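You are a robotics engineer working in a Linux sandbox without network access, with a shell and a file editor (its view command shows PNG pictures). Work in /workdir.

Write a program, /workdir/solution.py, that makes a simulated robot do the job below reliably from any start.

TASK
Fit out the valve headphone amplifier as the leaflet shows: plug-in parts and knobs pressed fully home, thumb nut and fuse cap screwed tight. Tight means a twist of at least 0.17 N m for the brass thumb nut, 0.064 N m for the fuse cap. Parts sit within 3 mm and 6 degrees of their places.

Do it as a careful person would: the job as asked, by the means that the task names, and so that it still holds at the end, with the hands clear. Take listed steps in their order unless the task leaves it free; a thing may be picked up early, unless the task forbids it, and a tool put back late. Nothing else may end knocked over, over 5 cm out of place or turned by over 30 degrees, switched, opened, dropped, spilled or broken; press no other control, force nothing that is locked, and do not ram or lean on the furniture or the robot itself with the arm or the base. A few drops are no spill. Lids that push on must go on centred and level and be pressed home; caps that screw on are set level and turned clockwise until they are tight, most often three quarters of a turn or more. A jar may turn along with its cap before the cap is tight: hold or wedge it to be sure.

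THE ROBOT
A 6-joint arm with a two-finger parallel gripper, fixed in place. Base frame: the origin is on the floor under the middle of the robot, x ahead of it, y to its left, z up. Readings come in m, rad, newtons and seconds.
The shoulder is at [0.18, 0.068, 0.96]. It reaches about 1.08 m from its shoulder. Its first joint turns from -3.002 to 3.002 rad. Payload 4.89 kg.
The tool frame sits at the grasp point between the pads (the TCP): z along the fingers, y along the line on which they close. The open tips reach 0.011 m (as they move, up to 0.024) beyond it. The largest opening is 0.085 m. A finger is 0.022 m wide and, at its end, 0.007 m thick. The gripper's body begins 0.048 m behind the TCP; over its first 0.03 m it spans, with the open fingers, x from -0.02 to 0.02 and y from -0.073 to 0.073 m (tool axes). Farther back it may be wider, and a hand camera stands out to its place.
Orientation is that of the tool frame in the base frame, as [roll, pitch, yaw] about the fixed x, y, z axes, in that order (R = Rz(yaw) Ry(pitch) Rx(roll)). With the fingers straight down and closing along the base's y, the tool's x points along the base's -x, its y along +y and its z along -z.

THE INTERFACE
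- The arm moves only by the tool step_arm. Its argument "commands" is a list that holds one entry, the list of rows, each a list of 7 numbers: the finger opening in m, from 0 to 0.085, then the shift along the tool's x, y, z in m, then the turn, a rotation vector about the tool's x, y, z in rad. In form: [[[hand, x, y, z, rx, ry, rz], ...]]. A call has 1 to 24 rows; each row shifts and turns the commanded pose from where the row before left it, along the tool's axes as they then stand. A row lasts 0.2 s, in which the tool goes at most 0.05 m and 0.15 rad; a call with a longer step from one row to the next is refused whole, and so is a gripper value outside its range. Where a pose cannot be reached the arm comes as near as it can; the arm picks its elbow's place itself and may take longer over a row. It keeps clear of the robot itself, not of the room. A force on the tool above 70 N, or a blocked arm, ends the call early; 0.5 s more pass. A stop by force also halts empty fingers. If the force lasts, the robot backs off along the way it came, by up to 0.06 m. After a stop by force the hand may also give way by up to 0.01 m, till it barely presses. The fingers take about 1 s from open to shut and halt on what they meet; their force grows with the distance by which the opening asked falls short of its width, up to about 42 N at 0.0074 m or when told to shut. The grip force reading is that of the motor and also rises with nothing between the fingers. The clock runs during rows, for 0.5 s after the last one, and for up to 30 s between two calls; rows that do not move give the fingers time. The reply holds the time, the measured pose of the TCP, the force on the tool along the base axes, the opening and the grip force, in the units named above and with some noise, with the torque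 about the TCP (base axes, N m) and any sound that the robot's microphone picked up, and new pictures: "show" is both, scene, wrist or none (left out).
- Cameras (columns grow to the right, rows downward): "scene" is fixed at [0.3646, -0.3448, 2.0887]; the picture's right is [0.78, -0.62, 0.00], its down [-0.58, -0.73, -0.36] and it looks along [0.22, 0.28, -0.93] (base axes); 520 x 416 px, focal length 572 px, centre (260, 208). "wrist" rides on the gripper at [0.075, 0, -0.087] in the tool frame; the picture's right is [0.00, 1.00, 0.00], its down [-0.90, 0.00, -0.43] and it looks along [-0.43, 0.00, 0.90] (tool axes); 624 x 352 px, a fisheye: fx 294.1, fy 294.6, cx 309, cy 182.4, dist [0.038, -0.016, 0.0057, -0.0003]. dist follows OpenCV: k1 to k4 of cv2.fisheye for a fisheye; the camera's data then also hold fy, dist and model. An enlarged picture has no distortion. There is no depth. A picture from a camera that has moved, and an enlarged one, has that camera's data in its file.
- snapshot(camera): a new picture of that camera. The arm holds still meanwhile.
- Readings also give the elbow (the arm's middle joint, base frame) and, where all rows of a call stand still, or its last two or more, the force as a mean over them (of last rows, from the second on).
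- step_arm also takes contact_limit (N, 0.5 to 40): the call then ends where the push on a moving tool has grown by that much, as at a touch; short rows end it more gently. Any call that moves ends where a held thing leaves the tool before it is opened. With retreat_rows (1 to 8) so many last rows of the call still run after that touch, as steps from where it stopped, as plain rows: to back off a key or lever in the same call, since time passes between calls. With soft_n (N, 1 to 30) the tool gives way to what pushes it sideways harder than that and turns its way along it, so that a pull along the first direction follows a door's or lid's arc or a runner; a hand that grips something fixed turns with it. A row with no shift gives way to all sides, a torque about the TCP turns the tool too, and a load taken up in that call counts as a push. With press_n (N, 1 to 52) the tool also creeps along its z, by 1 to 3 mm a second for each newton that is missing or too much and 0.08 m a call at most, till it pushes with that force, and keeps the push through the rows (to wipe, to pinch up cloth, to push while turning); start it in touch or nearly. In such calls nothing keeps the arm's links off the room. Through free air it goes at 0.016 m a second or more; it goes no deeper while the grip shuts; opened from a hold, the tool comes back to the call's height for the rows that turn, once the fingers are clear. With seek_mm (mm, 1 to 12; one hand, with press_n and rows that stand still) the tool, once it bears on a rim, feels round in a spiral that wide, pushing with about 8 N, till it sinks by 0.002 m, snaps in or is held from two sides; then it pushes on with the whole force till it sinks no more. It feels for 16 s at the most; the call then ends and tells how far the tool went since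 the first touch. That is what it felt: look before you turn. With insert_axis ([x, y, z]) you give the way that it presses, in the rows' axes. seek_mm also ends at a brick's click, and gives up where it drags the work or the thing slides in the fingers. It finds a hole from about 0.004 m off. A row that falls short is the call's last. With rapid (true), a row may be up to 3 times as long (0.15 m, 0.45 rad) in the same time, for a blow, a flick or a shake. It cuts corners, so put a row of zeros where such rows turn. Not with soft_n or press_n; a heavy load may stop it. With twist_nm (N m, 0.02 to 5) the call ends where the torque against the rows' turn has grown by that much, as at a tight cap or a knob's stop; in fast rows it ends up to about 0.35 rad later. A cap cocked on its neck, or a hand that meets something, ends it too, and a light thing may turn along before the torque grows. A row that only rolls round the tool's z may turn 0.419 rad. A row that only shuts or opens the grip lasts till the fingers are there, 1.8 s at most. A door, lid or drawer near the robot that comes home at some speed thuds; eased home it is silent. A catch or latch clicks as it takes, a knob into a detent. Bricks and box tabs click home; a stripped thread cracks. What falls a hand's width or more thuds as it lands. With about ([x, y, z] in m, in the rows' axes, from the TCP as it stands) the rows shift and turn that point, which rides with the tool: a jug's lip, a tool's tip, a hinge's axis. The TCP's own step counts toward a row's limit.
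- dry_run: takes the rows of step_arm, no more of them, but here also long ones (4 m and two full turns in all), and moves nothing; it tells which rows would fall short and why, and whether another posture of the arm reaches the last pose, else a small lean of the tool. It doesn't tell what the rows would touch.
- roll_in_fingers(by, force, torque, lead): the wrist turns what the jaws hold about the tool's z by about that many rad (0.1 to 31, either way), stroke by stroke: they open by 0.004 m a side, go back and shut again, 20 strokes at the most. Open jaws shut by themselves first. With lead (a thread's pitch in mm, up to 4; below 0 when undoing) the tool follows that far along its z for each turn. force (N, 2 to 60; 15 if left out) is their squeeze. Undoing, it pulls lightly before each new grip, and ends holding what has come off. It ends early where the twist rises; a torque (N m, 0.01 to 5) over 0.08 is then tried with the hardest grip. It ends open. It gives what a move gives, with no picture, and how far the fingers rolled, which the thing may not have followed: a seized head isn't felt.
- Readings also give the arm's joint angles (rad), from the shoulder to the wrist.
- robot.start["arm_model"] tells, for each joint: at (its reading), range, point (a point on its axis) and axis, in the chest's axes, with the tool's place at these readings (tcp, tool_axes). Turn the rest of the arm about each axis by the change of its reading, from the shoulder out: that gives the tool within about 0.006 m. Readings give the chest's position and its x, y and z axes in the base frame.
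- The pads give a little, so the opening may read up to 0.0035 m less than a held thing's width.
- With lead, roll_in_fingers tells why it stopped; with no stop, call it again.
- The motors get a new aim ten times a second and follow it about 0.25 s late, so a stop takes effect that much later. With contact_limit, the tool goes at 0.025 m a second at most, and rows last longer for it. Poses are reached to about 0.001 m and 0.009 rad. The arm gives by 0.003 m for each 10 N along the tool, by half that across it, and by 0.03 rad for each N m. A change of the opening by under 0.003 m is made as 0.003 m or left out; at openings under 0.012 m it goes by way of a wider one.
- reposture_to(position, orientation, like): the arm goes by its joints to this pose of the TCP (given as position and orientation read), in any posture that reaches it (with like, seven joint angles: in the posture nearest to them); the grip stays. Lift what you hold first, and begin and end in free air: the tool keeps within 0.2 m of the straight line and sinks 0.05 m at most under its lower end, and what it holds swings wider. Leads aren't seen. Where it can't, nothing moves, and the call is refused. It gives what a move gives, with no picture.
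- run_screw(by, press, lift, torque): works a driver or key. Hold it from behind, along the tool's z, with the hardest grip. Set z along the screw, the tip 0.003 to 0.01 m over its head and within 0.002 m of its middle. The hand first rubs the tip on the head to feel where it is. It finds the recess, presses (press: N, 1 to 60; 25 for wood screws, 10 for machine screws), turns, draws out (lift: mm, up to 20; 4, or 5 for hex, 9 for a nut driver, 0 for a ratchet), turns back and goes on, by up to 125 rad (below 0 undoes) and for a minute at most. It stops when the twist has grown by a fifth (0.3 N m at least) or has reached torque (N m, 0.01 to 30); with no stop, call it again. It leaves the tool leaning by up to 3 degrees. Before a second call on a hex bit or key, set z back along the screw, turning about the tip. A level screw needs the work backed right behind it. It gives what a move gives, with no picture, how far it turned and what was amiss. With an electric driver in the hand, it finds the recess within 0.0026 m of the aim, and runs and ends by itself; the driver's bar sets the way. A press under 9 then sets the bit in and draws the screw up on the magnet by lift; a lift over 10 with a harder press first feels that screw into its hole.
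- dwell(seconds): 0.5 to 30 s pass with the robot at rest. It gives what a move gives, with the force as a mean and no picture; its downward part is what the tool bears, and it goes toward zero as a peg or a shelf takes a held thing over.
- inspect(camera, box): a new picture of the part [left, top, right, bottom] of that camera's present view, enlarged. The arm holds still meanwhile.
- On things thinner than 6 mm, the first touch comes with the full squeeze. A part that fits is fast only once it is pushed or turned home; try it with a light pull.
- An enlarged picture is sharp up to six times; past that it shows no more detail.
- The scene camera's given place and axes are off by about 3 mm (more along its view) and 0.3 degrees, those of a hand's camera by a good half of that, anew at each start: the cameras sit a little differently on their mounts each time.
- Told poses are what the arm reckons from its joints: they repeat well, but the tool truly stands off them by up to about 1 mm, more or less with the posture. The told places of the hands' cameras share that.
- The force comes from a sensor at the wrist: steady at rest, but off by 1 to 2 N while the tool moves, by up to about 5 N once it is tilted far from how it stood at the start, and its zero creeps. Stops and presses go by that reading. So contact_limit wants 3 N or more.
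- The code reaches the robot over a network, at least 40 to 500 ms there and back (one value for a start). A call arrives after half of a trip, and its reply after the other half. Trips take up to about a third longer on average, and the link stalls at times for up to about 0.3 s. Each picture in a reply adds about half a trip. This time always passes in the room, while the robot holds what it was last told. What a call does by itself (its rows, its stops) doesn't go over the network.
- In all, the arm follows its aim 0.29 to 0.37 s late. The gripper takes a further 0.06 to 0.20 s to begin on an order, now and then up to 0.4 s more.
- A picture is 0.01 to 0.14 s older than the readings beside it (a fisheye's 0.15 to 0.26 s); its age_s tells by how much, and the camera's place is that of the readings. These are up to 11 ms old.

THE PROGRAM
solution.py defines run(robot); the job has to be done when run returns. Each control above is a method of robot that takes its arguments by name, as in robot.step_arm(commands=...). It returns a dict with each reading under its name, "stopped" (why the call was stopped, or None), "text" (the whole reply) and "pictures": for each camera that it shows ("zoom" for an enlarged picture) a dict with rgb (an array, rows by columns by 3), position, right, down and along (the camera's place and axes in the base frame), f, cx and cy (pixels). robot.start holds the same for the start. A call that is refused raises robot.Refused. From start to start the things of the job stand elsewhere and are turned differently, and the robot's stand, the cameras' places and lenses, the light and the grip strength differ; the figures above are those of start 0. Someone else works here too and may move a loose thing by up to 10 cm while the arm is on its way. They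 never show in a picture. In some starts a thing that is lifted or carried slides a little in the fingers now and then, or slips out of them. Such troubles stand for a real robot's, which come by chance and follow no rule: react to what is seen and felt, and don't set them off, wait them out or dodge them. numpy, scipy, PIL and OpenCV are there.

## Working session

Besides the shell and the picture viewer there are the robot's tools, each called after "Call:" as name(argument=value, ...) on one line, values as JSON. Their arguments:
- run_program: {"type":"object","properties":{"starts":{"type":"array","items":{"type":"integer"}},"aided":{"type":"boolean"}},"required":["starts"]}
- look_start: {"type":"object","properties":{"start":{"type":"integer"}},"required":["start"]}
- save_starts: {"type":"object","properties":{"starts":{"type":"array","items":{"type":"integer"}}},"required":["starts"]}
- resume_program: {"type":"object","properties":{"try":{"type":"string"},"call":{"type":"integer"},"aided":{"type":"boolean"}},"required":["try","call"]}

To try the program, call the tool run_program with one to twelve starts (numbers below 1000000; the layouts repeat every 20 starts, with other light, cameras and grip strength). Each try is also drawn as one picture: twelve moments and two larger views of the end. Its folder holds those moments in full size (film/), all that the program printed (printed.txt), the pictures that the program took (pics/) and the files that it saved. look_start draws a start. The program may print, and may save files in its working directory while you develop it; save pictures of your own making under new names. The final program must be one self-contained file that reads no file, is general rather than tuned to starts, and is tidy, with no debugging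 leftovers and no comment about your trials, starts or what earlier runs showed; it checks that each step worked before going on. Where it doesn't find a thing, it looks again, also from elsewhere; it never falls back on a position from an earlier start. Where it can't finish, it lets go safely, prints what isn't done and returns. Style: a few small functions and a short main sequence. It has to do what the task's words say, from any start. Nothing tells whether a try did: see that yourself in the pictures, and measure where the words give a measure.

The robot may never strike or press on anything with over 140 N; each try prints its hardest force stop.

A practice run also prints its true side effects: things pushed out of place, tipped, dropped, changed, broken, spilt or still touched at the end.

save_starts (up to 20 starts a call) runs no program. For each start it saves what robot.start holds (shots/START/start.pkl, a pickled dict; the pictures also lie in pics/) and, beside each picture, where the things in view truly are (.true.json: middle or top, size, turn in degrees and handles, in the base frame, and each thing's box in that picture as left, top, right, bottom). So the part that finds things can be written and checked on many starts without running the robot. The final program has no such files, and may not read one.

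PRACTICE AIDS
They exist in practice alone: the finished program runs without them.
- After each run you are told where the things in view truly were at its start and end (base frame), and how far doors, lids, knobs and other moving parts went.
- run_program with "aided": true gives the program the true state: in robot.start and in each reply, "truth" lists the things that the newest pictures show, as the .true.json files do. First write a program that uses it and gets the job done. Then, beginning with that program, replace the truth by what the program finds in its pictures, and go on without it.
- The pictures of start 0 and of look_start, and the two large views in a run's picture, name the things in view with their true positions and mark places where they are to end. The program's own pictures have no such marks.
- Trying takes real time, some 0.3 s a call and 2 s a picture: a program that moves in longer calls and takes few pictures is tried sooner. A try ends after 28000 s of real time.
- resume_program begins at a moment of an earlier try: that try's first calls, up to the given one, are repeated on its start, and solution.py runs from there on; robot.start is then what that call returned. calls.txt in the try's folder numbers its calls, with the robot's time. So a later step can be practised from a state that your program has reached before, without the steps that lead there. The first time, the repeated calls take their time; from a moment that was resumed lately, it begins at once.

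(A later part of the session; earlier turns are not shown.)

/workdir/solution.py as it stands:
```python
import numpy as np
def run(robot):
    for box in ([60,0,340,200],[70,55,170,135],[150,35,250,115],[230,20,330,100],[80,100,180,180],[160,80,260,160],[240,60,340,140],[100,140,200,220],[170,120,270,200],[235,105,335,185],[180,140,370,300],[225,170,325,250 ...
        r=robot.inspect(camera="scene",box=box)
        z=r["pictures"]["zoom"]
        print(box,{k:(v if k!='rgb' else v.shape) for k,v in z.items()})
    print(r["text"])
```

Call:
run_program(starts=[4], aided=true)

```text
start 4: the program ran to its end; ended at 4 s after 15 calls; force stops 0; side effects: none; picture: runs/003_start4/film.png
truly, at the start (base frame, m): amplifier chassis middle [0.766, -0.008, 0.797], turned -88.0 degrees; valve screen middle [0.782, 0.333, 0.778], turned -170.0 degrees; valve screen middle [0.619, -0.129, 0.778], turned -108.0 degrees; transformer cover middle [0.607, 0.07, 0.766], turned -110.0 degrees; large valve middle [0.82, 0.24, 0.815], turned -90.0 degrees; small valve middle [0.76, 0.24, 0.796], turned -90.0 degrees; capacitor middle [0.702, 0.24, 0.791], turned -90.0 degrees; control knob middle [0.584, -0.069, 0.749], turned -128.0 degrees; large valve middle [0.82, -0.19, 0.815], turned -90.0 degrees; small valve middle [0.76, -0.19, 0.796], turned -90.0 degrees; capacitor middle [0.702, -0.19, 0.791], turned -90.0 degrees; control knob middle [0.631, 0.181, 0.749], turned 148.0 degrees; brass thumb nut middle [0.553, -0.127, 0.747], turned 38.0 degrees; fuse cap middle [0.801, -0.285, 0.752], turned 160.0 degrees; jack adapter middle [0.645, -0.19, 0.77], turned -90.0 degrees; peg tier middle [0.59, 0.455, 0.756], turned -90.0 degrees
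truly, at the end (base frame, m): amplifier chassis middle [0.766, -0.008, 0.797], turned -88.0 degrees; valve screen middle [0.782, 0.333, 0.778], turned -170.0 degrees; valve screen middle [0.619, -0.129, 0.778], turned -108.0 degrees; transformer cover middle [0.607, 0.07, 0.766], turned -110.0 degrees; large valve middle [0.82, 0.24, 0.815], turned -90.0 degrees; small valve middle [0.76, 0.24, 0.796], turned -90.0 degrees; capacitor middle [0.702, 0.24, 0.791], turned -90.0 degrees; control knob middle [0.584, -0.069, 0.749], turned -128.0 degrees; large valve middle [0.82, -0.19, 0.815], turned -90.0 degrees; small valve middle [0.76, -0.19, 0.796], turned -90.0 degrees; capacitor middle [0.702, -0.19, 0.791], turned -90.0 degrees; control knob middle [0.631, 0.181, 0.749], turned 148.0 degrees; brass thumb nut middle [0.553, -0.127, 0.747], turned 38.0 degrees; fuse cap middle [0.801, -0.285, 0.752], turned 160.0 degrees; jack adapter middle [0.645, -0.19, 0.77], turned -90.0 degrees; peg tier middle [0.59, 0.455, 0.756], turned -90.0 degrees
, 0.0959, 1.768 ]), 'right': array([-0.2489, -0.9685,  0.    ]), 'down': array([-0.9116,  0.2342, -0.3379]), 'along': array([ 0.3273, -0.0841, -0.9412]), 'f': 2971.7, 'cx': 104.0, 'cy': 769.6, 'age_s': 0.096, 'rgb': (416, 520, 3)}
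[100, 140, 200, 220] {'position': array([0.4493, 0.0959, 1.768 ]), 'right': array([-0.2489, -0.9685,  0.    ]), 'down': array([-0.9116,  0.2342, -0.3379]), 'along': array([ 0.3273, -0.0841, -0.9412]), 'f': 2971.7, 'cx': 832.0, 'cy': 353.6, 'age_s': 0.077, 'rgb': (416, 520, 3)}
[170, 120, 270, 200] {'position': array([0.4493, 0.0959, 1.768 ]), 'right': array([-0.2489, -0.9685,  0.    ]), 'down': array([-0.9116,  0.2342, -0.3379]), 'along': array([ 0.3273, -0.0841, -0.9412]), 'f': 2971.7, 'cx': 468.0, 'cy': 457.6, 'age_s': 0.077, 'rgb': (416, 520, 3)}
[235, 105, 335, 185] {'position': array([0.4493, 0.0959, 1.768 ]), 'right': array([-0.2489, -0.9685,  0.    ]), 'down': array([-0.9116,  0.2342, -0.3379]), 'along': array([ 0.3273, -0.0841, -0.9412]), 'f': 2971.7, 'cx': 130.0, 'cy': 535.6, 'age_s': 0.077, 'rgb': (416, 520, 3)}
[180, 140, 370, 300] {'position': array([0.4493, 0.0959, 1.768 ]), 'right': array([-0.2489, -0.9685,  0.    ]), 'down': array([-0.9116,  0.2342, -0.3379]), 'along': array([ 0.3273, -0.0841, -0.9412]), 'f': 1485.8, 'cx': 221.0, 'cy': 176.8, 'age_s': 0.077, 'rgb': (416, 520, 3)}
[225, 170, 325, 250] {'position': array([0.4493, 0.0959, 1.768 ]), 'right': array([-0.2489, -0.9685,  0.    ]), 'down': array([-0.9116,  0.2342, -0.3379]), 'along': array([ 0.3273, -0.0841, -0.9412]), 'f': 2971.7, 'cx': 182.0, 'cy': 197.6, 'age_s': 0.068, 'rgb': (416, 520, 3)}
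[100, 190, 220, 340] {'position': array([0.4493, 0.0959, 1.768 ]), 'right': array([-0.2489, -0.9685,  0.    ]), 'down': array([-0.9116,  0.2342, -0.3379]), 'along': array([ 0.3273, -0.0841, -0.9412]), 'f': 1584.9, 'cx': 537.3, 'cy': 49.9, 'age_s': 0.068, 'rgb': (416, 520, 3)}
[330, 130, 430, 280] {'position': array([0.4493, 0.0959, 1.768 ]), 'right': array([-0.2489, -0.9685,  0.    ]), 'down': array([-0.9116,  0.2342, -0.3379]), 'along': array([ 0.3273, -0.0841, -0.9412]), 'f': 1584.9, 'cx': -72.8, 'cy': 216.3, 'age_s': 0.092, 'rgb': (416, 520, 3)}
[220, 260, 400, 340] {'position': array([0.4493, 0.0959, 1.768 ]), 'right': array([-0.2489, -0.9685,  0.    ]), 'down': array([-0.9116,  0.2342, -0.3379]), 'along': array([ 0.3273, -0.0841, -0.9412]), 'f': 1650.9, 'cx': 115.6, 'cy': -57.8, 'age_s': 0.092, 'rgb': (416, 520, 3)}
2.89 times; it has an f, cx and cy of its own
```

```bash
cd /workdir; ls runs/003_start4 runs/003_start4/pics; cat runs/003_start4/calls.txt; cat > /workdir/mont.py <<'EOF'
import sys
from PIL import Image, ImageDraw
def mont(files,out,cols=3,scale=1.0,label=True):
    ims=[Image.open(f).convert('RGB') if isinstance(f,str) else Image.fromarray(f) for f in files]
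    if scale!=1: ims=[i.resize((int(i.width*scale),int(i.height*scale)),Image.LANCZOS) for i in ims]
    w=max(i.width for i in ims);h=max(i.height for i in ims)
    rows=(len(ims)+cols-1)//cols
    M=Image.new('RGB',(w*cols,h*rows))
    d=ImageDraw.Draw(M)
    for k,i in enumerate(ims):
        M.paste(i,((k%cols)*w,(k//cols)*h))
        if label: d.text(((k%cols)*w+2,(k//cols)*h+2),files[k].split('/')[-1] if isinstance(files[k],str) else str(k),fill=(255,255,0))
    M.save(out)
if __name__=='__main__':
    mont(sys.argv[4:],sys.argv[1],int(sys.argv[2]),float(sys.argv[3]))
EOF
f=$(ls runs/003_start4/pics/*zoom*.png); python3 mont.py /tmp/a.png 3 1.2 $(echo "$f" | sed -n 2,10p); python3 mont.py /tmp/b.png 3 1.2 $(echo "$f" | sed -n '1p;11,15p')
```

```text
runs/003_start4:
calls.txt
film
film.png
pics
printed.txt
solution.py

runs/003_start4/pics:
000_scene.json
000_scene.png
000_wrist.json
000_wrist.png
001_zoom.json
001_zoom.png
002_zoom.json
002_zoom.png
003_zoom.json
003_zoom.png
004_zoom.json
004_zoom.png
005_zoom.json
005_zoom.png
006_zoom.json
006_zoom.png
007_zoom.json
007_zoom.png
008_zoom.json
008_zoom.png
009_zoom.json
009_zoom.png
010_zoom.json
010_zoom.png
011_zoom.json
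011_zoom.png
012_zoom.json
012_zoom.png
013_zoom.json
013_zoom.png
014_zoom.json
014_zoom.png
015_zoom.json
015_zoom.png
1 0.1 s inspect
2 0.4 s inspect
3 0.7 s inspect
4 1.0 s inspect
5 1.3 s inspect
6 1.6 s inspect
7 1.9 s inspect
8 2.2 s inspect
9 2.5 s inspect
10 2.8 s inspect
11 3.1 s inspect
12 3.4 s inspect
13 3.7 s inspect
14 4.0 s inspect
15 4.3 s inspect
```

View /tmp/a.png

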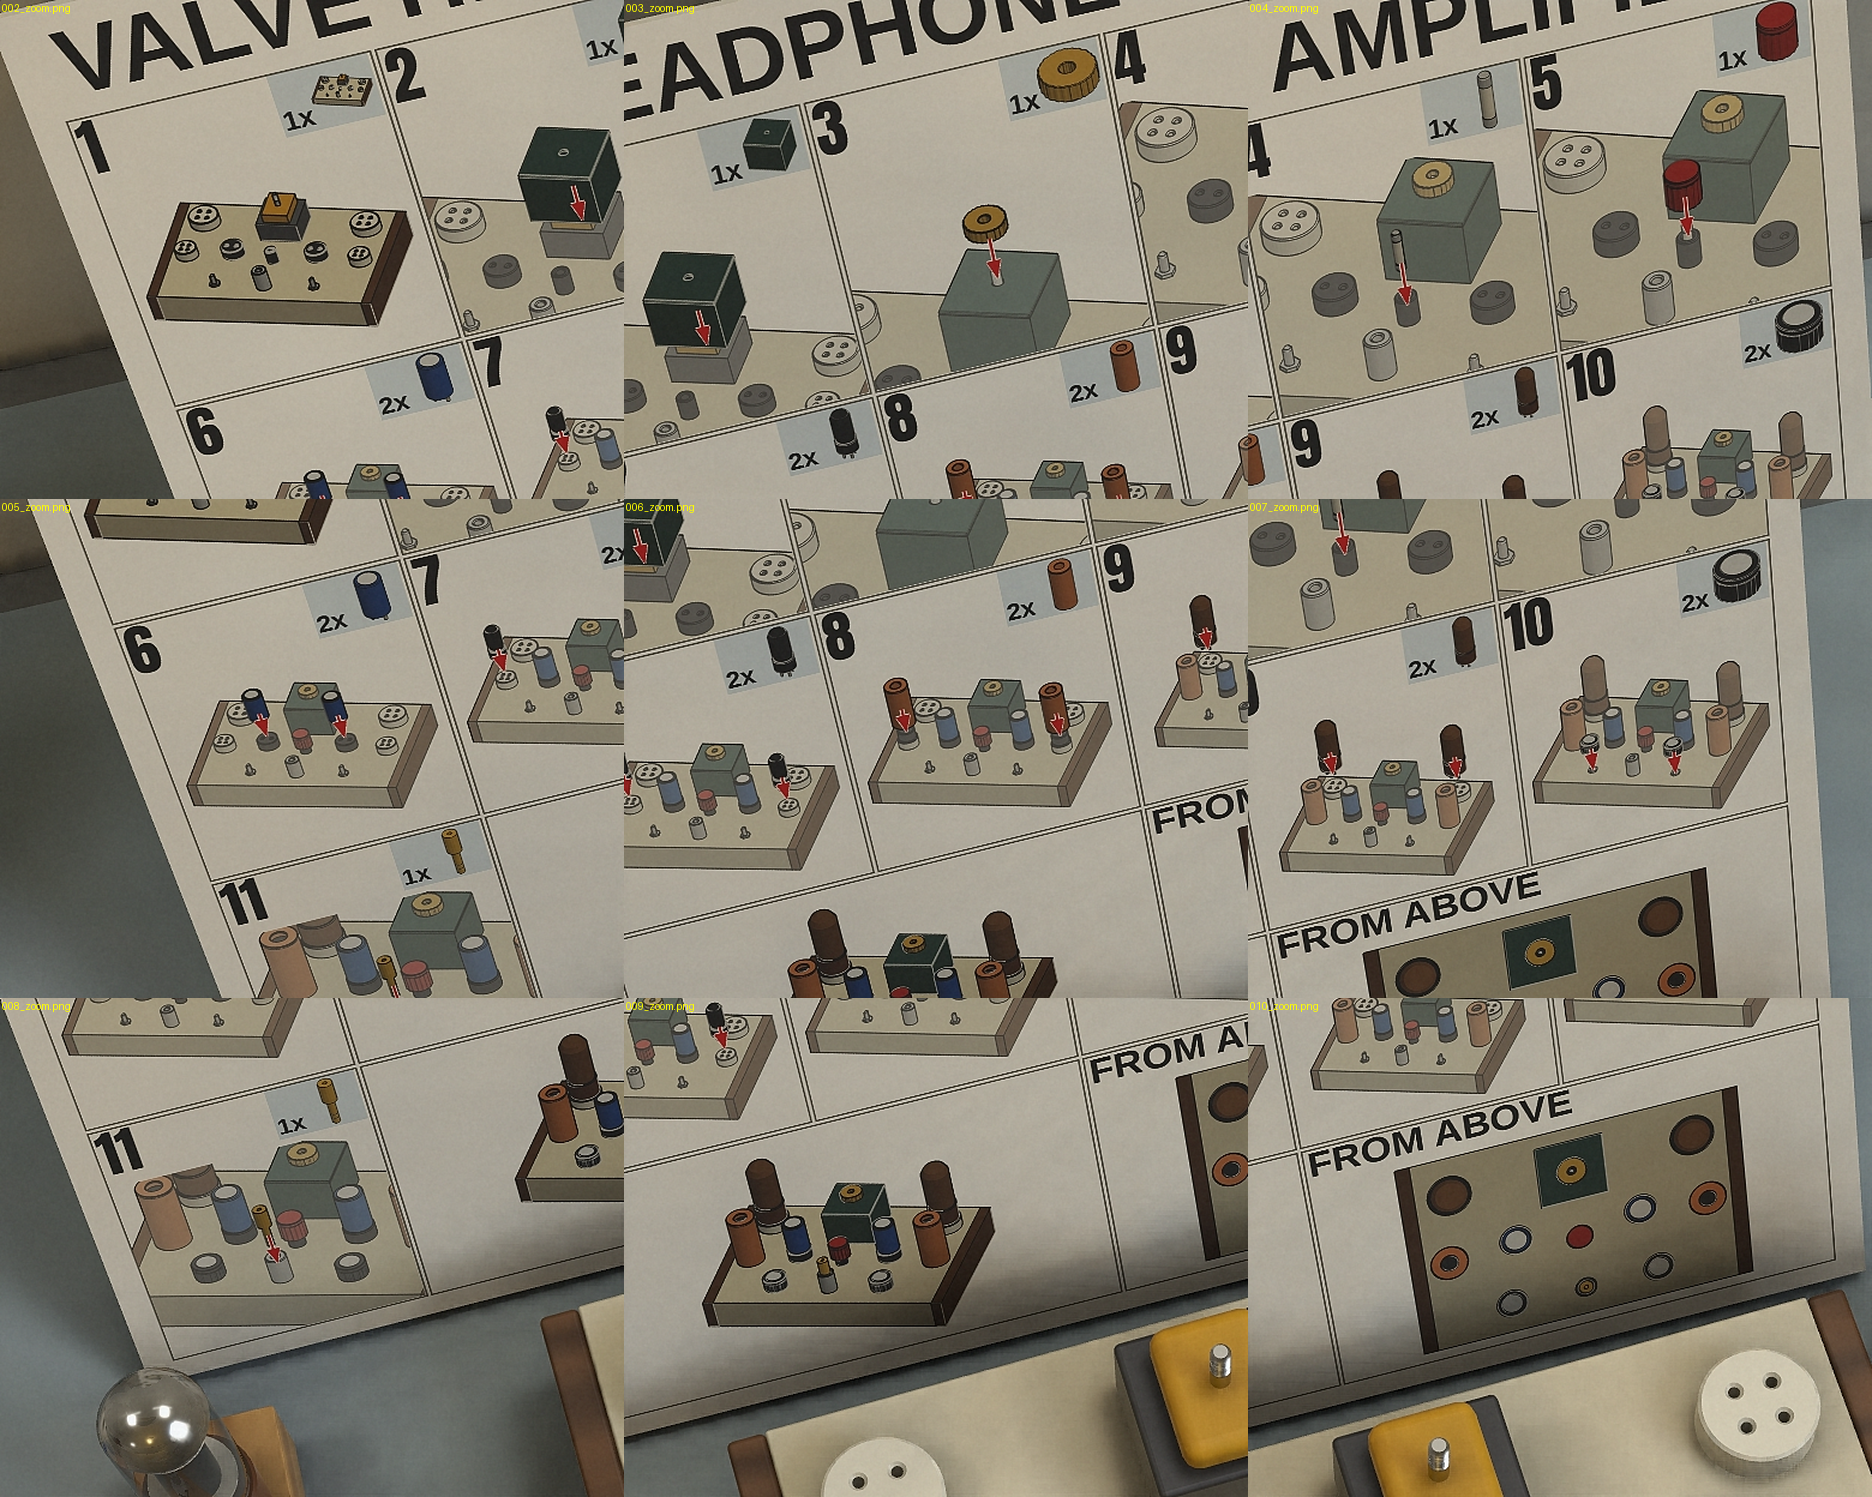

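View /tmp/b.png

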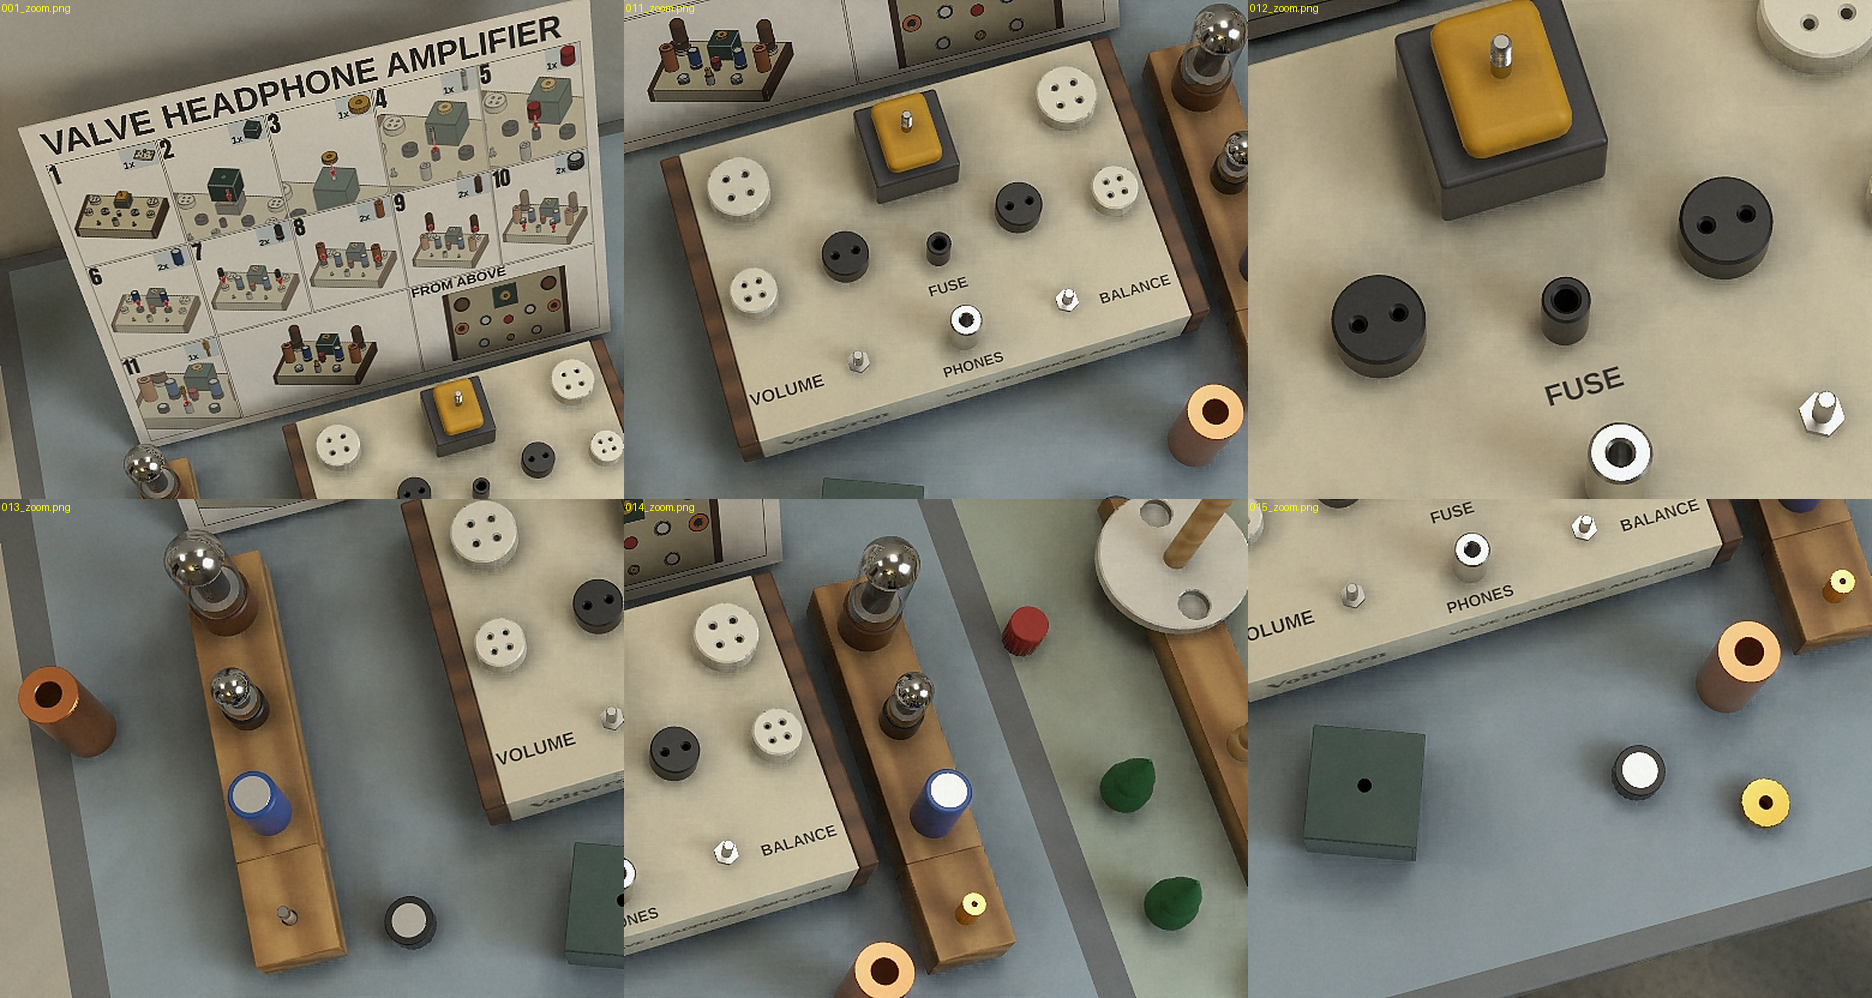

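```bash
cd /workdir; cat > /tmp/lay.py <<'EOF'
import json,pickle,numpy as np
names=set()
for s in range(20):
    t={}
    for c in ['scene','wrist']:
        for th in json.load(open(f'shots/{s}/pics/000_{c}.true.json'))['things']:
            t[(th['name'],tuple(th['centre']))]=th
    T=list(t.values())
    lv=[x for x in T if x['name']=='large valve']
    yaw=np.radians(lv[0]['yaw']+90)
    R=np.array([[np.cos(yaw),np.sin(yaw)],[-np.sin(yaw),np.cos(yaw)]])
    o=np.mean([x['centre'][:2] for x in lv],0)
    print('--',s,'bench yaw',round(np.degrees(yaw)),len(lv),'origin',o.round(3),'in bench axes',(R@o).round(3))
    out=[]
    for x in sorted(T,key=lambda x:x['name']):
        names.add(x['name'])
        p=R@(np.array(x['centre'][:2])-o)*1000
        if x['name'] in('large valve','small valve','capacitor','fuse','jack adapter') and x['tilt']==0 and abs((x['yaw']+90-np.degrees(yaw)))<1: continue
        out.append(f"{x['name'].split()[-1]}({p[0]:.0f},{p[1]:.0f},{(x['yaw']-np.degrees(yaw)+180)%360-180:.0f})"+(f" TILT {x}" if x['tilt'] else ''))
    print('   ',' '.join(out))
print(names)
EOF
python3 /tmp/lay.py
```

```text
-- 0 bench yaw 0 2 origin [ 0.87  -0.025] in bench axes [ 0.87  -0.025]
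    chassis(-52,-7,-87) nut(-268,-219,-62) knob(-223,-72,-131) knob(-220,41,-97) cap(-227,97,-7) cover(-227,306,-150) screen(-152,307,59) screen(-209,-133,156)
-- 1 bench yaw 0 2 origin [ 0.82  -0.125] in bench axes [ 0.82  -0.125]
    chassis(-37,-1,91) nut(-159,64,113) knob(-281,-278,108) knob(-271,-58,-32) cap(-161,-154,-70) tier(-230,430,-90) cover(-185,-21,77) screen(-221,56,-122) screen(-214,123,-58)
-- 2 bench yaw 0 2 origin [ 0.87  -0.125] in bench axes [ 0.87  -0.125]
    chassis(-57,-3,-96) nut(-255,133,-55) knob(-251,-66,40) knob(-173,-273,158) cap(-193,-58,113) cover(-26,313,19) screen(-213,238,-142) screen(-214,20,-31)
-- 3 bench yaw -45 2 origin [ 0.527 -0.633] in bench axes [ 0.82  -0.075]
    chassis(-47,-4,-88) nut(-227,53,38) knob(-43,303,-135) knob(-211,-71,177) cap(-272,-232,-29) pillar(-180,-400,-90) cover(-258,284,173) screen(-187,115,-72) screen(-293,43,-63)
-- 4 bench yaw 0 2 origin [0.82  0.025] in bench axes [0.82  0.025]
    chassis(-54,-33,-88) nut(-267,-152,38) knob(-236,-94,-128) knob(-189,156,148) cap(-19,-310,160) tier(-230,430,-90) cover(-213,45,-110) screen(-38,308,-170) screen(-201,-154,-108)
-- 5 bench yaw 0 2 origin [0.87  0.025] in bench axes [0.87  0.025]
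    chassis(-116,-4,4) nut(-177,-135,-70) knob(-47,-271,-49) knob(-299,72,151) cap(-63,-139,170) tier(-230,430,-90) cover(-254,177,164) screen(-64,310,-177) screen(-232,262,154)
-- 6 bench yaw 0 2 origin [ 0.82  -0.075] in bench axes [ 0.82  -0.075]
    chassis(-56,-28,-90) nut(-267,147,1) knob(-71,-306,-16) knob(-273,-207,72) cap(22,-328,-8) cover(-218,14,90) screen(77,277,118) screen(10,165,-9)
-- 7 bench yaw -45 2 origin [ 0.491 -0.739] in bench axes [ 0.87  -0.175]
    chassis(-42,17,85) nut(-182,310,55) knob(-193,54,79) knob(-178,-127,170) tree(-195,-330,-90) cap(-240,-199,0) cover(-208,-31,109) screen(-295,1,-109) screen(-266,185,-175)
-- 8 bench yaw -45 2 origin [ 0.527 -0.562] in bench axes [ 0.77  -0.025]
    chassis(-71,18,-98) nut(-229,-187,-77) knob(-66,-276,-114) knob(-255,-132,-47) cap(-56,-173,35) pillar(-180,-400,-90) cover(-16,303,-71) screen(-286,178,-64) screen(-240,304,-49)
-- 9 bench yaw 45 2 origin [0.562 0.456] in bench axes [ 0.72  -0.075]
    chassis(-49,6,-87) nut(-262,186,-20) knob(-107,-273,-170) knob(-227,-166,-38) cap(-203,158,-18) cover(-233,293,-178) screen(-190,59,173) screen(-242,-35,-125)
-- 10 bench yaw -45 2 origin [ 0.421 -0.668] in bench axes [ 0.77  -0.175]
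    chassis(-53,23,-95) nut(-285,2,147) knob(-218,18,130) knob(-179,-161,-79) cap(3,-313,9) cover(-271,272,-152) screen(-275,63,-83) screen(-207,-76,-2)
-- 11 bench yaw -45 2 origin [ 0.562 -0.598] in bench axes [ 0.82  -0.025]
    chassis(-56,-10,-82) nut(-197,94,97) capacitor(-133,208,-157) TILT {'name': 'capacitor', 'centre': [0.615, -0.357, 0.786], 'size': [0.025, 0.025, 0.058], 'yaw': 158.0, 'tilt': 90, 'foot_top_z': [0.774, 0.799], 'box': [285, 278, 317, 299]} knob(6,171,-177) knob(-202,-163,-141) cap(-5,-265,101) cover(-39,316,-10) screen(-200,-99,166) screen(-287,-119,116)
-- 12 bench yaw -45 2 origin [ 0.527 -0.704] in bench axes [ 0.87  -0.125]
    chassis(-54,-14,93) nut(-205,-274,-34) knob(-202,-155,109) knob(-281,-28,-66) cap(-192,-31,166) cover(-252,148,164) screen(-126,296,156) screen(55,310,-116)
-- 13 bench yaw 45 2 origin [0.633 0.527] in bench axes [ 0.82  -0.075]
    chassis(-47,21,-86) nut(-202,136,41) capacitor(-105,212,-59) TILT {'name': 'capacitor', 'centre': [0.409, 0.603, 0.786], 'size': [0.025, 0.025, 0.058], 'yaw': -14.0, 'tilt': 90, 'foot_top_z': [0.774, 0.799], 'box': [630, 56, 644, 80]} knob(-226,-47,-3) knob(-98,-165,80) cap(-296,44,-104) cover(-249,250,-35) screen(-259,113,44) screen(157,263,-89)
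-- 14 bench yaw -45 2 origin [ 0.491 -0.598] in bench axes [ 0.77  -0.075]
    chassis(-80,-10,-93) nut(-259,-232,-156) knob(-247,-5,106) knob(-282,196,-11) cap(79,-267,109) cover(-257,291,-112) screen(-214,58,-157) screen(-134,282,-145)
-- 15 bench yaw 0 2 origin [0.77  0.175] in bench axes [0.77  0.175]
    chassis(-58,-40,-88) nut(-202,87,100) capacitor(-118,204,91) TILT {'name': 'capacitor', 'centre': [0.652, 0.379, 0.786], 'size': [0.025, 0.025, 0.058], 'yaw': 91.0, 'tilt': 90, 'foot_top_z': [0.772, 0.801], 'box': [581, 155, 600, 187]} knob(-78,137,-170) knob(-251,-157,-167) cap(-205,-31,-49) cover(-258,258,-140) screen(-205,20,79) screen(-258,139,42)
-- 16 bench yaw 45 2 origin [0.421 0.739] in bench axes [0.82  0.225]
    chassis(-86,-8,-94) nut(-262,-37,-103) knob(-262,197,-95) knob(-278,78,-76) cap(-124,-284,37) cover(-170,307,144) screen(21,301,86) screen(-234,-95,140)
-- 17 bench yaw -45 2 origin [ 0.527 -0.562] in bench axes [ 0.77  -0.025]
    chassis(-58,-10,-95) nut(-286,199,31) capacitor(-118,-206,37) TILT {'name': 'capacitor', 'centre': [0.298, -0.624, 0.786], 'size': [0.025, 0.025, 0.058], 'yaw': -8.0, 'tilt': 90, 'foot_top_z': [0.774, 0.799], 'box': [23, 37, 58, 79]} knob(-264,-189,-174) knob(-264,-112,150) cap(-196,-149,-59) tier(-231,430,-90) cover(-214,-40,167) screen(-129,310,114) screen(-211,120,-157)
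-- 18 bench yaw -45 2 origin [ 0.562 -0.668] in bench axes [ 0.87  -0.075]
    chassis(-41,13,-92) nut(-268,52,-135) knob(-11,317,-144) knob(-184,-61,-118) cap(-173,6,145) pillar(-180,-400,-90) hub(-257,-392,-90) cover(-257,266,-84) screen(-219,185,114) screen(-244,332,100)
-- 19 bench yaw 0 2 origin [ 0.82  -0.075] in bench axes [ 0.82  -0.075]
    chassis(-47,17,-85) nut(-197,-11,2) knob(-270,-197,-157) knob(12,-318,-63) cap(-249,-14,-135) cover(-273,108,-84) screen(-246,-82,-53) screen(-99,304,-139)
{'brass thumb nut', 'control knob', 'fuse cap', 'fir tree', 'jack adapter', 'small valve', 'transformer cover', 'pillar', 'capacitor', 'large valve', 'fuse', 'amplifier chassis', 'peg tier', 'valve screen', 'rotor hub'}
```

```bash
mkdir -p /workdir/dev; cd /workdir; cat > dev/base.py <<'EOF'
import numpy as np, pickle, time
from scipy.spatial.transform import Rotation as Rot
np.set_printoptions(precision=4,suppress=True,linewidth=200)
def rz(a): return Rot.from_rotvec([0,0,a]).as_matrix()
def down(yaw,tilt=0): return rz(yaw)@Rot.from_rotvec([0,-tilt,0]).as_matrix()@np.diag([-1.,1,-1])
class Arm:
    def __init__(s,robot):
        s.robot=robot; s.log=[]; s.take(robot.start); s.hand=s.r['grip_width']; s.hand=min(s.hand,0.085); s.truth={}
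    def take(s,r,tag=''):
        s.r=r; s.p=np.array(r['position']); s.R=Rot.from_euler('xyz',r['orientation']).as_matrix()
        s.log.append((tag,r)); return r
    def rows(s,p,R,hand,step=0.045,turn=0.14,n=None):
        rv=Rot.from_matrix(s.R.T@R).as_rotvec(); d=np.asarray(p)-s.p
        n=n or max(1,int(np.ceil(max(np.linalg.norm(d)/step,np.linalg.norm(rv)/turn))))
        out=[];Rk=s.R
        for k in range(n):
            out.append([hand,*(Rk.T@d/n),*(rv/n)]); Rk=Rk@Rot.from_rotvec(rv/n).as_matrix()
        return [[float(v) for v in r] for r in out]
    def go(s,p=None,R=None,hand=None,step=0.045,turn=0.14,still=1,tag='go',n=None,**kw):
        p=s.p if p is None else np.asarray(p,float); R=s.R if R is None else R
        if hand is not None: s.hand=hand
        while True:
            rows=s.rows(p,R,s.hand,step,turn,n)
            last=len(rows)+still<=24
            rows=(rows+[[s.hand,0,0,0,0,0,0]]*still) if last else rows[:20]
            r=s.take(s.robot.step_arm(commands=[rows],**kw),tag)
            if last or r['stopped']: break
        print(f"{tag}: t={r['t']} p={s.p} err={(s.p-p)*1000} aerr={Rot.from_matrix(s.R@R.T).as_rotvec()} F={r['wrist_force']} M={r['moment']} w={r['grip_width']} g={r['grip_force']} stop={r['stopped']}")
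        return r
    def say(s): print('   TEXT',s.r['text'].replace('\n',' | '))
    def look(s,cam='wrist',box=None,tag=''):
        r=s.robot.inspect(camera=cam,box=box) if box is not None else s.robot.snapshot(camera=cam)
        pic=r['pictures']['zoom' if box is not None else cam]
        s.log.append((tag,dict(pic=pic,p=s.p,R=s.R,truth=r.get('truth'),w=s.r['grip_width'],keys=list(r))))
        return r
    def save(s): pickle.dump(s.log,open('log.pkl','wb'))
def things(r,name):
    t=r['truth']
    if isinstance(t,dict): t=t.get('things',sum([v['things'] if isinstance(v,dict) else v for v in t.values() if isinstance(v,(dict,list))],[]))
    return [x for x in t if x['name']==name]
EOF
cat > dev/e1.py <<'EOF'
def run(robot):
    a=Arm(robot)
    print(str(robot.start['truth'])[:600])
    ch=things(robot.start,'amplifier chassis')[0]; c=np.array(ch['centre'])
    t0=time.time()
    a.go([c[0],c[1],1.0],down(0)); a.say(); print(time.time()-t0)
    t0=time.time();r=a.look(); print(r['text'],list(r),time.time()-t0)
    t0=time.time();r=a.look(box=[150,40,460,215]); print(r['text'],{k:v for k,v in r['pictures']['zoom'].items() if k!='rgb'},time.time()-t0)
    r=a.look(box=[0,0,200,112]); print(r['text'],{k:v for k,v in r['pictures']['zoom'].items() if k!='rgb'})
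    r=a.look(box=[0,0,624,352]); print(r['text'],{k:v for k,v in r['pictures']['zoom'].items() if k!='rgb'})
    a.look('scene')
    for yaw,dx,dy,z in [(0,0,0,0.92),(0,0.02,0.08,0.9),(0,0.02,-0.08,0.9),(1.57,0,0,0.92),(-1.57,0,0,0.92),(3.0,-0.03,0,0.92),(1.5,0,0,0.95),(0,-0.04,0,0.88)]:
        a.go([c[0]+dx,c[1]+dy,z],down(yaw),still=3)
        a.look(); a.look(box=[150,60,470,240])
    for h in [0.06,0.04,0.025,0.012,0.0]:
        a.go(hand=h,still=5); a.look()
    a.save()
EOF
cat dev/base.py dev/e1.py > solution.py
```

```text
(no output)
```

Call:
run_program(starts=[4], aided=true)

```text
start 4: the program ran to its end; ended at 82 s after 75 calls; force stops 0; side effects: none; picture: runs/004_start4/film.png
truly, at the start (base frame, m): amplifier chassis middle [0.766, -0.008, 0.797], turned -88.0 degrees; valve screen middle [0.782, 0.333, 0.778], turned -170.0 degrees; valve screen middle [0.619, -0.129, 0.778], turned -108.0 degrees; transformer cover middle [0.607, 0.07, 0.766], turned -110.0 degrees; large valve middle [0.82, 0.24, 0.815], turned -90.0 degrees; small valve middle [0.76, 0.24, 0.796], turned -90.0 degrees; capacitor middle [0.702, 0.24, 0.791], turned -90.0 degrees; control knob middle [0.584, -0.069, 0.749], turned -128.0 degrees; large valve middle [0.82, -0.19, 0.815], turned -90.0 degrees; small valve middle [0.76, -0.19, 0.796], turned -90.0 degrees; capacitor middle [0.702, -0.19, 0.791], turned -90.0 degrees; control knob middle [0.631, 0.181, 0.749], turned 148.0 degrees; brass thumb nut middle [0.553, -0.127, 0.747], turned 38.0 degrees; fuse cap middle [0.801, -0.285, 0.752], turned 160.0 degrees; jack adapter middle [0.645, -0.19, 0.77], turned -90.0 degrees; peg tier middle [0.59, 0.455, 0.756], turned -90.0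 degrees
truly, at the end (base frame, m): amplifier chassis middle [0.766, -0.008, 0.797], turned -88.0 degrees; valve screen middle [0.782, 0.333, 0.778], turned -170.0 degrees; valve screen middle [0.619, -0.129, 0.778], turned -108.0 degrees; transformer cover middle [0.607, 0.07, 0.766], turned -110.0 degrees; fuse middle [0.645, 0.24, 0.778], turned -90.0 degrees; large valve middle [0.82, 0.24, 0.815], turned -90.0 degrees; small valve middle [0.76, 0.24, 0.796], turned -90.0 degrees; capacitor middle [0.702, 0.24, 0.791], turned -90.0 degrees; control knob middle [0.584, -0.069, 0.749], turned -128.0 degrees; large valve middle [0.82, -0.19, 0.815], turned -90.0 degrees; small valve middle [0.76, -0.19, 0.796], turned -90.0 degrees; capacitor middle [0.702, -0.19, 0.791], turned -90.0 degrees; control knob middle [0.631, 0.181, 0.749], turned 148.0 degrees; brass thumb nut middle [0.553, -0.127, 0.747], turned 38.0 degrees; fuse cap middle [0.801, -0.285, 0.752], turned 160.0 degrees; jack adapter middle [0.645, -0.19, 0.77], turned -90.0 degrees
 f, cx and cy of its own {'position': array([ 0.6915, -0.009 ,  1.0872]), 'right': array([ 0.002 ,  1.    , -0.0008]), 'down': array([ 0.9017, -0.0015,  0.4325]), 'along': array([ 0.4325, -0.0015, -0.9017]), 'f': 330.0, 'cx': 707.5, 'cy': 707.5, 'age_s': 0.207}
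0.49 times; it has an f, cx and cy of its own {'position': array([ 0.6915, -0.009 ,  1.0872]), 'right': array([ 0.002 ,  1.    , -0.0007]), 'down': array([ 0.9017, -0.0015,  0.4325]), 'along': array([ 0.4325, -0.0015, -0.9017]), 'f': 145.5, 'cx': 311.8, 'cy': 311.8, 'age_s': 0.208}
go: t=6.6 p=[ 0.7662 -0.0078  0.9203] err=[0.2 0.2 0.3] aerr=[ 0.0006 -0.     -0.0016] F=[-0.2, 0.1, 0.1] M=[-0.02, -0.03, 0.0] w=0.0851 g=0.1 stop=None
go: t=9.0 p=[0.7853 0.0724 0.9001] err=[-0.7  0.4  0.1] aerr=[ 0.0006 -0.002  -0.0006] F=[0.1, -0.1, -0.1] M=[0.01, 0.02, 0.01] w=0.0851 g=0.1 stop=None
go: t=11.8 p=[ 0.7866 -0.0884  0.9   ] err=[ 0.6 -0.4  0. ] aerr=[-0.0036  0.002   0.0086] F=[-0.2, 0.4, 0.2] M=[-0.05, -0.03, -0.01] w=0.0851 g=0.1 stop=None
go: t=16.2 p=[ 0.7661 -0.0083  0.9206] err=[ 0.1 -0.3  0.6] aerr=[ 0.      0.0004 -0.0044] F=[0.2, -0.4, -0.3] M=[0.07, 0.04, -0.01] w=0.0851 g=0.1 stop=None
go: t=23.6 p=[ 0.7657 -0.0082  0.9198] err=[-0.3 -0.2 -0.2] aerr=[ 0.002  -0.0016  0.0024] F=[0.0, 0.0, -0.2] M=[0.02, -0.02, 0.01] w=0.0851 g=0.0 stop=None
go: t=29.1 p=[ 0.7353 -0.008   0.9195] err=[-0.7  0.  -0.5] aerr=[ 0.0006 -0.0001  0.0106] F=[-0.1, -0.4, -0.2] M=[0.08, -0.03, -0.01] w=0.0851 g=0.1 stop=None
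go: t=31.6 p=[ 0.7353 -0.009   0.9195] err=[-30.7  -1.  -30.5] aerr=[ 0.0004 -0.0005  1.5106] F=[0.0, 0.4, -0.2] M=[-0.05, -0.01, -0.01] w=0.0851 g=0.1 stop=None
go: t=67.4 p=[ 0.7274 -0.0369  0.916 ] err=[  1.4 -28.9  36. ] aerr=[-0.0123 -0.1182  2.9314] F=[0.3, 0.9, 0.1] M=[-0.15, 0.05, 0.02] w=0.0851 g=0.1 stop=None
go: t=70.4 p=[ 0.7274 -0.037   0.916 ] err=[ 0.  -0.1  0. ] aerr=[ 0.0078 -0.0016  0.001 ] F=[0.5, 0.6, 0.1] M=[-0.09, 0.1, -0.01] w=0.0604 g=0.1 stop=None
go: t=73.1 p=[ 0.7274 -0.037   0.916 ] err=[0. 0. 0.] aerr=[0. 0. 0.] F=[0.3, 0.4, 0.2] M=[-0.06, 0.07, -0.01] w=0.0403 g=0.1 stop=None
go: t=75.8 p=[ 0.7274 -0.037   0.916 ] err=[0. 0. 0.] aerr=[0. 0. 0.] F=[0.7, 0.2, 0.1] M=[-0.02, 0.13, 0.0] w=0.0251 g=0.0 stop=None
go: t=78.5 p=[ 0.7274 -0.037   0.916 ] err=[0. 0. 0.] aerr=[0. 0. 0.] F=[0.7, 0.2, 0.4] M=[-0.05, 0.14, 0.01] w=0.0125 g=0.0 stop=None
go: t=81.2 p=[ 0.7274 -0.037   0.916 ] err=[0. 0. 0.] aerr=[0. 0. 0.] F=[0.5, 0.4, 0.3] M=[-0.07, 0.1, -0.01] w=0.0 g=23.9 stop=None
```

```bash
cd /workdir; d=$(ls -d runs/* | tail -1); echo $d; cut -c1-700 $d/printed.txt; ls $d $d/pics | grep -v json
```

```text
runs/004_start4
[{'name': 'amplifier chassis', 'centre': [0.766, -0.008, 0.797], 'size': [0.28, 0.18, 0.114], 'yaw': -88.0, 'tilt': 0, 'foot_top_z': [0.74, 0.854]}, {'name': 'valve screen', 'centre': [0.782, 0.333, 0.778], 'size': [0.031, 0.031, 0.076], 'yaw': -170.0, 'tilt': 0, 'foot_top_z': [0.74, 0.816]}, {'name': 'valve screen', 'centre': [0.619, -0.129, 0.778], 'size': [0.031, 0.031, 0.076], 'yaw': -108.0, 'tilt': 0, 'foot_top_z': [0.74, 0.816]}, {'name': 'transformer cover', 'centre': [0.607, 0.07, 0.766], 'size': [0.056, 0.056, 0.053], 'yaw': -110.0, 'tilt': 0, 'foot_top_z': [0.74, 0.793]}, {'name': 'l
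go: t=3.3 p=[ 0.7666 -0.0078  0.9997] err=[ 0.6  0.2 -0.3] aerr=[ 0.0006 -0.     -0.0006] F=[-0.2, 0.0, -0.2] M=[0.02, -0.02, 0.0] w=0.0851 g=0.0 stop=None
   TEXT t: 3.3 | position: [0.7666, -0.0078, 0.9997] | orientation: [3.141, 0.0, 3.141] | wrist_force: [-0.2, 0.0, -0.2] | moment: [0.02, -0.02, 0.0] | grip_width: 0.0851 | grip_force: 0.0 | joint angles: [-0.202, 0.52, 0.0, 1.274, 1.794, 1.571, -0.201] | elbow: [0.2689, -0.036, 1.329] | joints allow a turn about the tool's z of: [3.142, -2.793] | chest position: [-0.0001, 0.0, 0.9599] | chest axes: [[1.0, -0.0001, 0.0], [0.0001, 1.0, 0.0], [0.0, 0.0, 1.0]]
0.686469316482544
taken ['stopped', 'text', 'taken', 'truth', 'pictures'] 0.8599913120269775
1.70 times; it has an f, cx and cy of its own {'position': array([ 0.6915, -0.009 ,  1.0872]), 'right': array([ 0.002 ,  1.    , -0.0008]), 'down': array([ 0.9017, -0.0015,  0.4325]), 'along': array([ 0.4325, -0.0016, -0.9017]), 'f': 498.5, 'cx': 321.6, 'cy': 425.3, 'age_s': 0.207} 0.6690828800201416
1.12 times; it has an f, cx and cy of its own {'position': array([ 0.6915, -0.009 ,  1.0872]), 'right': array([ 0.002 ,  1.    , -0.0008]), 'down': array([ 0.9017, -0.0015,  0.4325]), 'along': array([ 0.4325, -0.0015, -0.9017]), 'f': 330.0, 'cx': 707.5, 'cy': 707.5, 'age_s': 0.207}
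0.49 times; it has an f, cx and cy of its own {'position': array([ 0.6915, -0.009 ,  1.0872]), 'right': array([ 0.002 ,  1.    , -0.0007]), 'down': array([ 0.9017, -0.0015,  0.4325]), 'along': array([ 0.4325, -0.0015, -0.9017]), 'f': 145.5, 'cx': 311.8, 'cy': 311.8, 'age_s': 0.208}
go: t=6.6 p=[ 0.7662 -0.0078  0.9203] err=[0.2 0.2 0.3] aerr=[ 0.0006 -0.     -0.0016] F=[-0.2, 0.1, 0.1] M=[-0.02, -0.03, 0.0] w=0.0851 g=0.1 stop=None
go: t=9.0 p=[0.7853 0.0724 0.9001] err=[-0.7  0.4  0.1] aerr=[ 0.0006 -0.002  -0.0006] F=[0.1, -0.1, -0.1] M=[0.01, 0.02, 0.01] w=0.0851 g=0.1 stop=None
go: t=11.8 p=[ 0.7866 -0.0884  0.9   ] err=[ 0.6 -0.4  0. ] aerr=[-0.0036  0.002   0.0086] F=[-0.2, 0.4, 0.2] M=[-0.05, -0.03, -0.01] w=0.0851 g=0.1 stop=None
go: t=16.2 p=[ 0.7661 -0.0083  0.9206] err=[ 0.1 -0.3  0.6] aerr=[ 0.      0.0004 -0.0044] F=[0.2, -0.4, -0.3] M=[0.07, 0.04, -0.01] w=0.0851 g=0.1 stop=None
go: t=23.6 p=[ 0.7657 -0.0082  0.9198] err=[-0.3 -0.2 -0.2] aerr=[ 0.002  -0.0016  0.0024] F=[0.0, 0.0, -0.2] M=[0.02, -0.02, 0.01] w=0.0851 g=0.0 stop=None
go: t=29.1 p=[ 0.7353 -0.008   0.9195] err=[-0.7  0.  -0.5] aerr=[ 0.0006 -0.0001  0.0106] F=[-0.1, -0.4, -0.2] M=[0.08, -0.03, -0.01] w=0.0851 g=0.1 stop=None
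go: t=31.6 p=[ 0.7353 -0.009   0.9195] err=[-30.7  -1.  -30.5] aerr=[ 0.0004 -0.0005  1.5106] F=[0.0, 0.4, -0.2] M=[-0.05, -0.01, -0.01] w=0.0851 g=0.1 stop=None
go: t=67.4 p=[ 0.7274 -0.0369  0.916 ] err=[  1.4 -28.9  36. ] aerr=[-0.0123 -0.1182  2.9314] F=[0.3, 0.9, 0.1] M=[-0.15, 0.05, 0.02] w=0.0851 g=0.1 stop=None
go: t=70.4 p=[ 0.7274 -0.037   0.916 ] err=[ 0.  -0.1  0. ] aerr=[ 0.0078 -0.0016  0.001 ] F=[0.5, 0.6, 0.1] M=[-0.09, 0.1, -0.01] w=0.0604 g=0.1 stop=None
go: t=73.1 p=[ 0.7274 -0.037   0.916 ] err=[0. 0. 0.] aerr=[0. 0. 0.] F=[0.3, 0.4, 0.2] M=[-0.06, 0.07, -0.01] w=0.0403 g=0.1 stop=None
go: t=75.8 p=[ 0.7274 -0.037   0.916 ] err=[0. 0. 0.] aerr=[0. 0. 0.] F=[0.7, 0.2, 0.1] M=[-0.02, 0.13, 0.0] w=0.0251 g=0.0 stop=None
go: t=78.5 p=[ 0.7274 -0.037   0.916 ] err=[0. 0. 0.] aerr=[0. 0. 0.] F=[0.7, 0.2, 0.4] M=[-0.05, 0.14, 0.01] w=0.0125 g=0.0 stop=None
go: t=81.2 p=[ 0.7274 -0.037   0.916 ] err=[0. 0. 0.] aerr=[0. 0. 0.] F=[0.5, 0.4, 0.3] M=[-0.07, 0.1, -0.01] w=0.0 g=23.9 stop=None
runs/004_start4:
calls.txt
film
film.png
log.pkl
pics
printed.txt
solution.py

runs/004_start4/pics:
000_scene.png
000_wrist.png
002_wrist.png
003_zoom.png
004_zoom.png
005_zoom.png
006_scene.png
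008_wrist.png
009_zoom.png
011_wrist.png
012_zoom.png
015_wrist.png
016_zoom.png
018_wrist.png
019_zoom.png
023_wrist.png
024_zoom.png
027_wrist.png
028_zoom.png
030_wrist.png
031_zoom.png
074_wrist.png
075_zoom.png
078_wrist.png
080_wrist.png
083_wrist.png
085_wrist.png
088_wrist.png
```

```bash
cd /workdir; d=runs/004_start4/pics; python3 mont.py /tmp/a.png 3 1 $d/002_wrist.png $d/008_wrist.png $d/011_wrist.png $d/018_wrist.png $d/023_wrist.png $d/027_wrist.png $d/078_wrist.png $d/083_wrist.png $d/088_wrist.png; python3 mont.py /tmp/b.png 3 1 $d/003_zoom.png $d/005_zoom.png $d/009_zoom.png $d/012_zoom.png $d/019_zoom.png $d/006_scene.png; python3 -c "
from PIL import Image
import glob
for f in sorted(glob.glob('$d/*zoom.png')): print(f,Image.open(f).size)"; cat $d/009_zoom.json
```

```text
runs/004_start4/pics/003_zoom.png (624, 624)
runs/004_start4/pics/004_zoom.png (624, 624)
runs/004_start4/pics/005_zoom.png (624, 624)
runs/004_start4/pics/009_zoom.png (624, 624)
runs/004_start4/pics/012_zoom.png (624, 624)
runs/004_start4/pics/016_zoom.png (624, 624)
runs/004_start4/pics/019_zoom.png (624, 624)
runs/004_start4/pics/024_zoom.png (624, 624)
runs/004_start4/pics/028_zoom.png (624, 624)
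runs/004_start4/pics/031_zoom.png (624, 624)
runs/004_start4/pics/075_zoom.png (624, 624)
{"position": [0.6911, -0.0091, 1.0073], "right": [0.002, 1.0, -0.0007], "down": [0.9018, -0.0014, 0.4322], "along": [0.4322, -0.0015, -0.9018], "f": 490.8, "cx": 309.4, "cy": 377.6, "age_s": 0.21}
```

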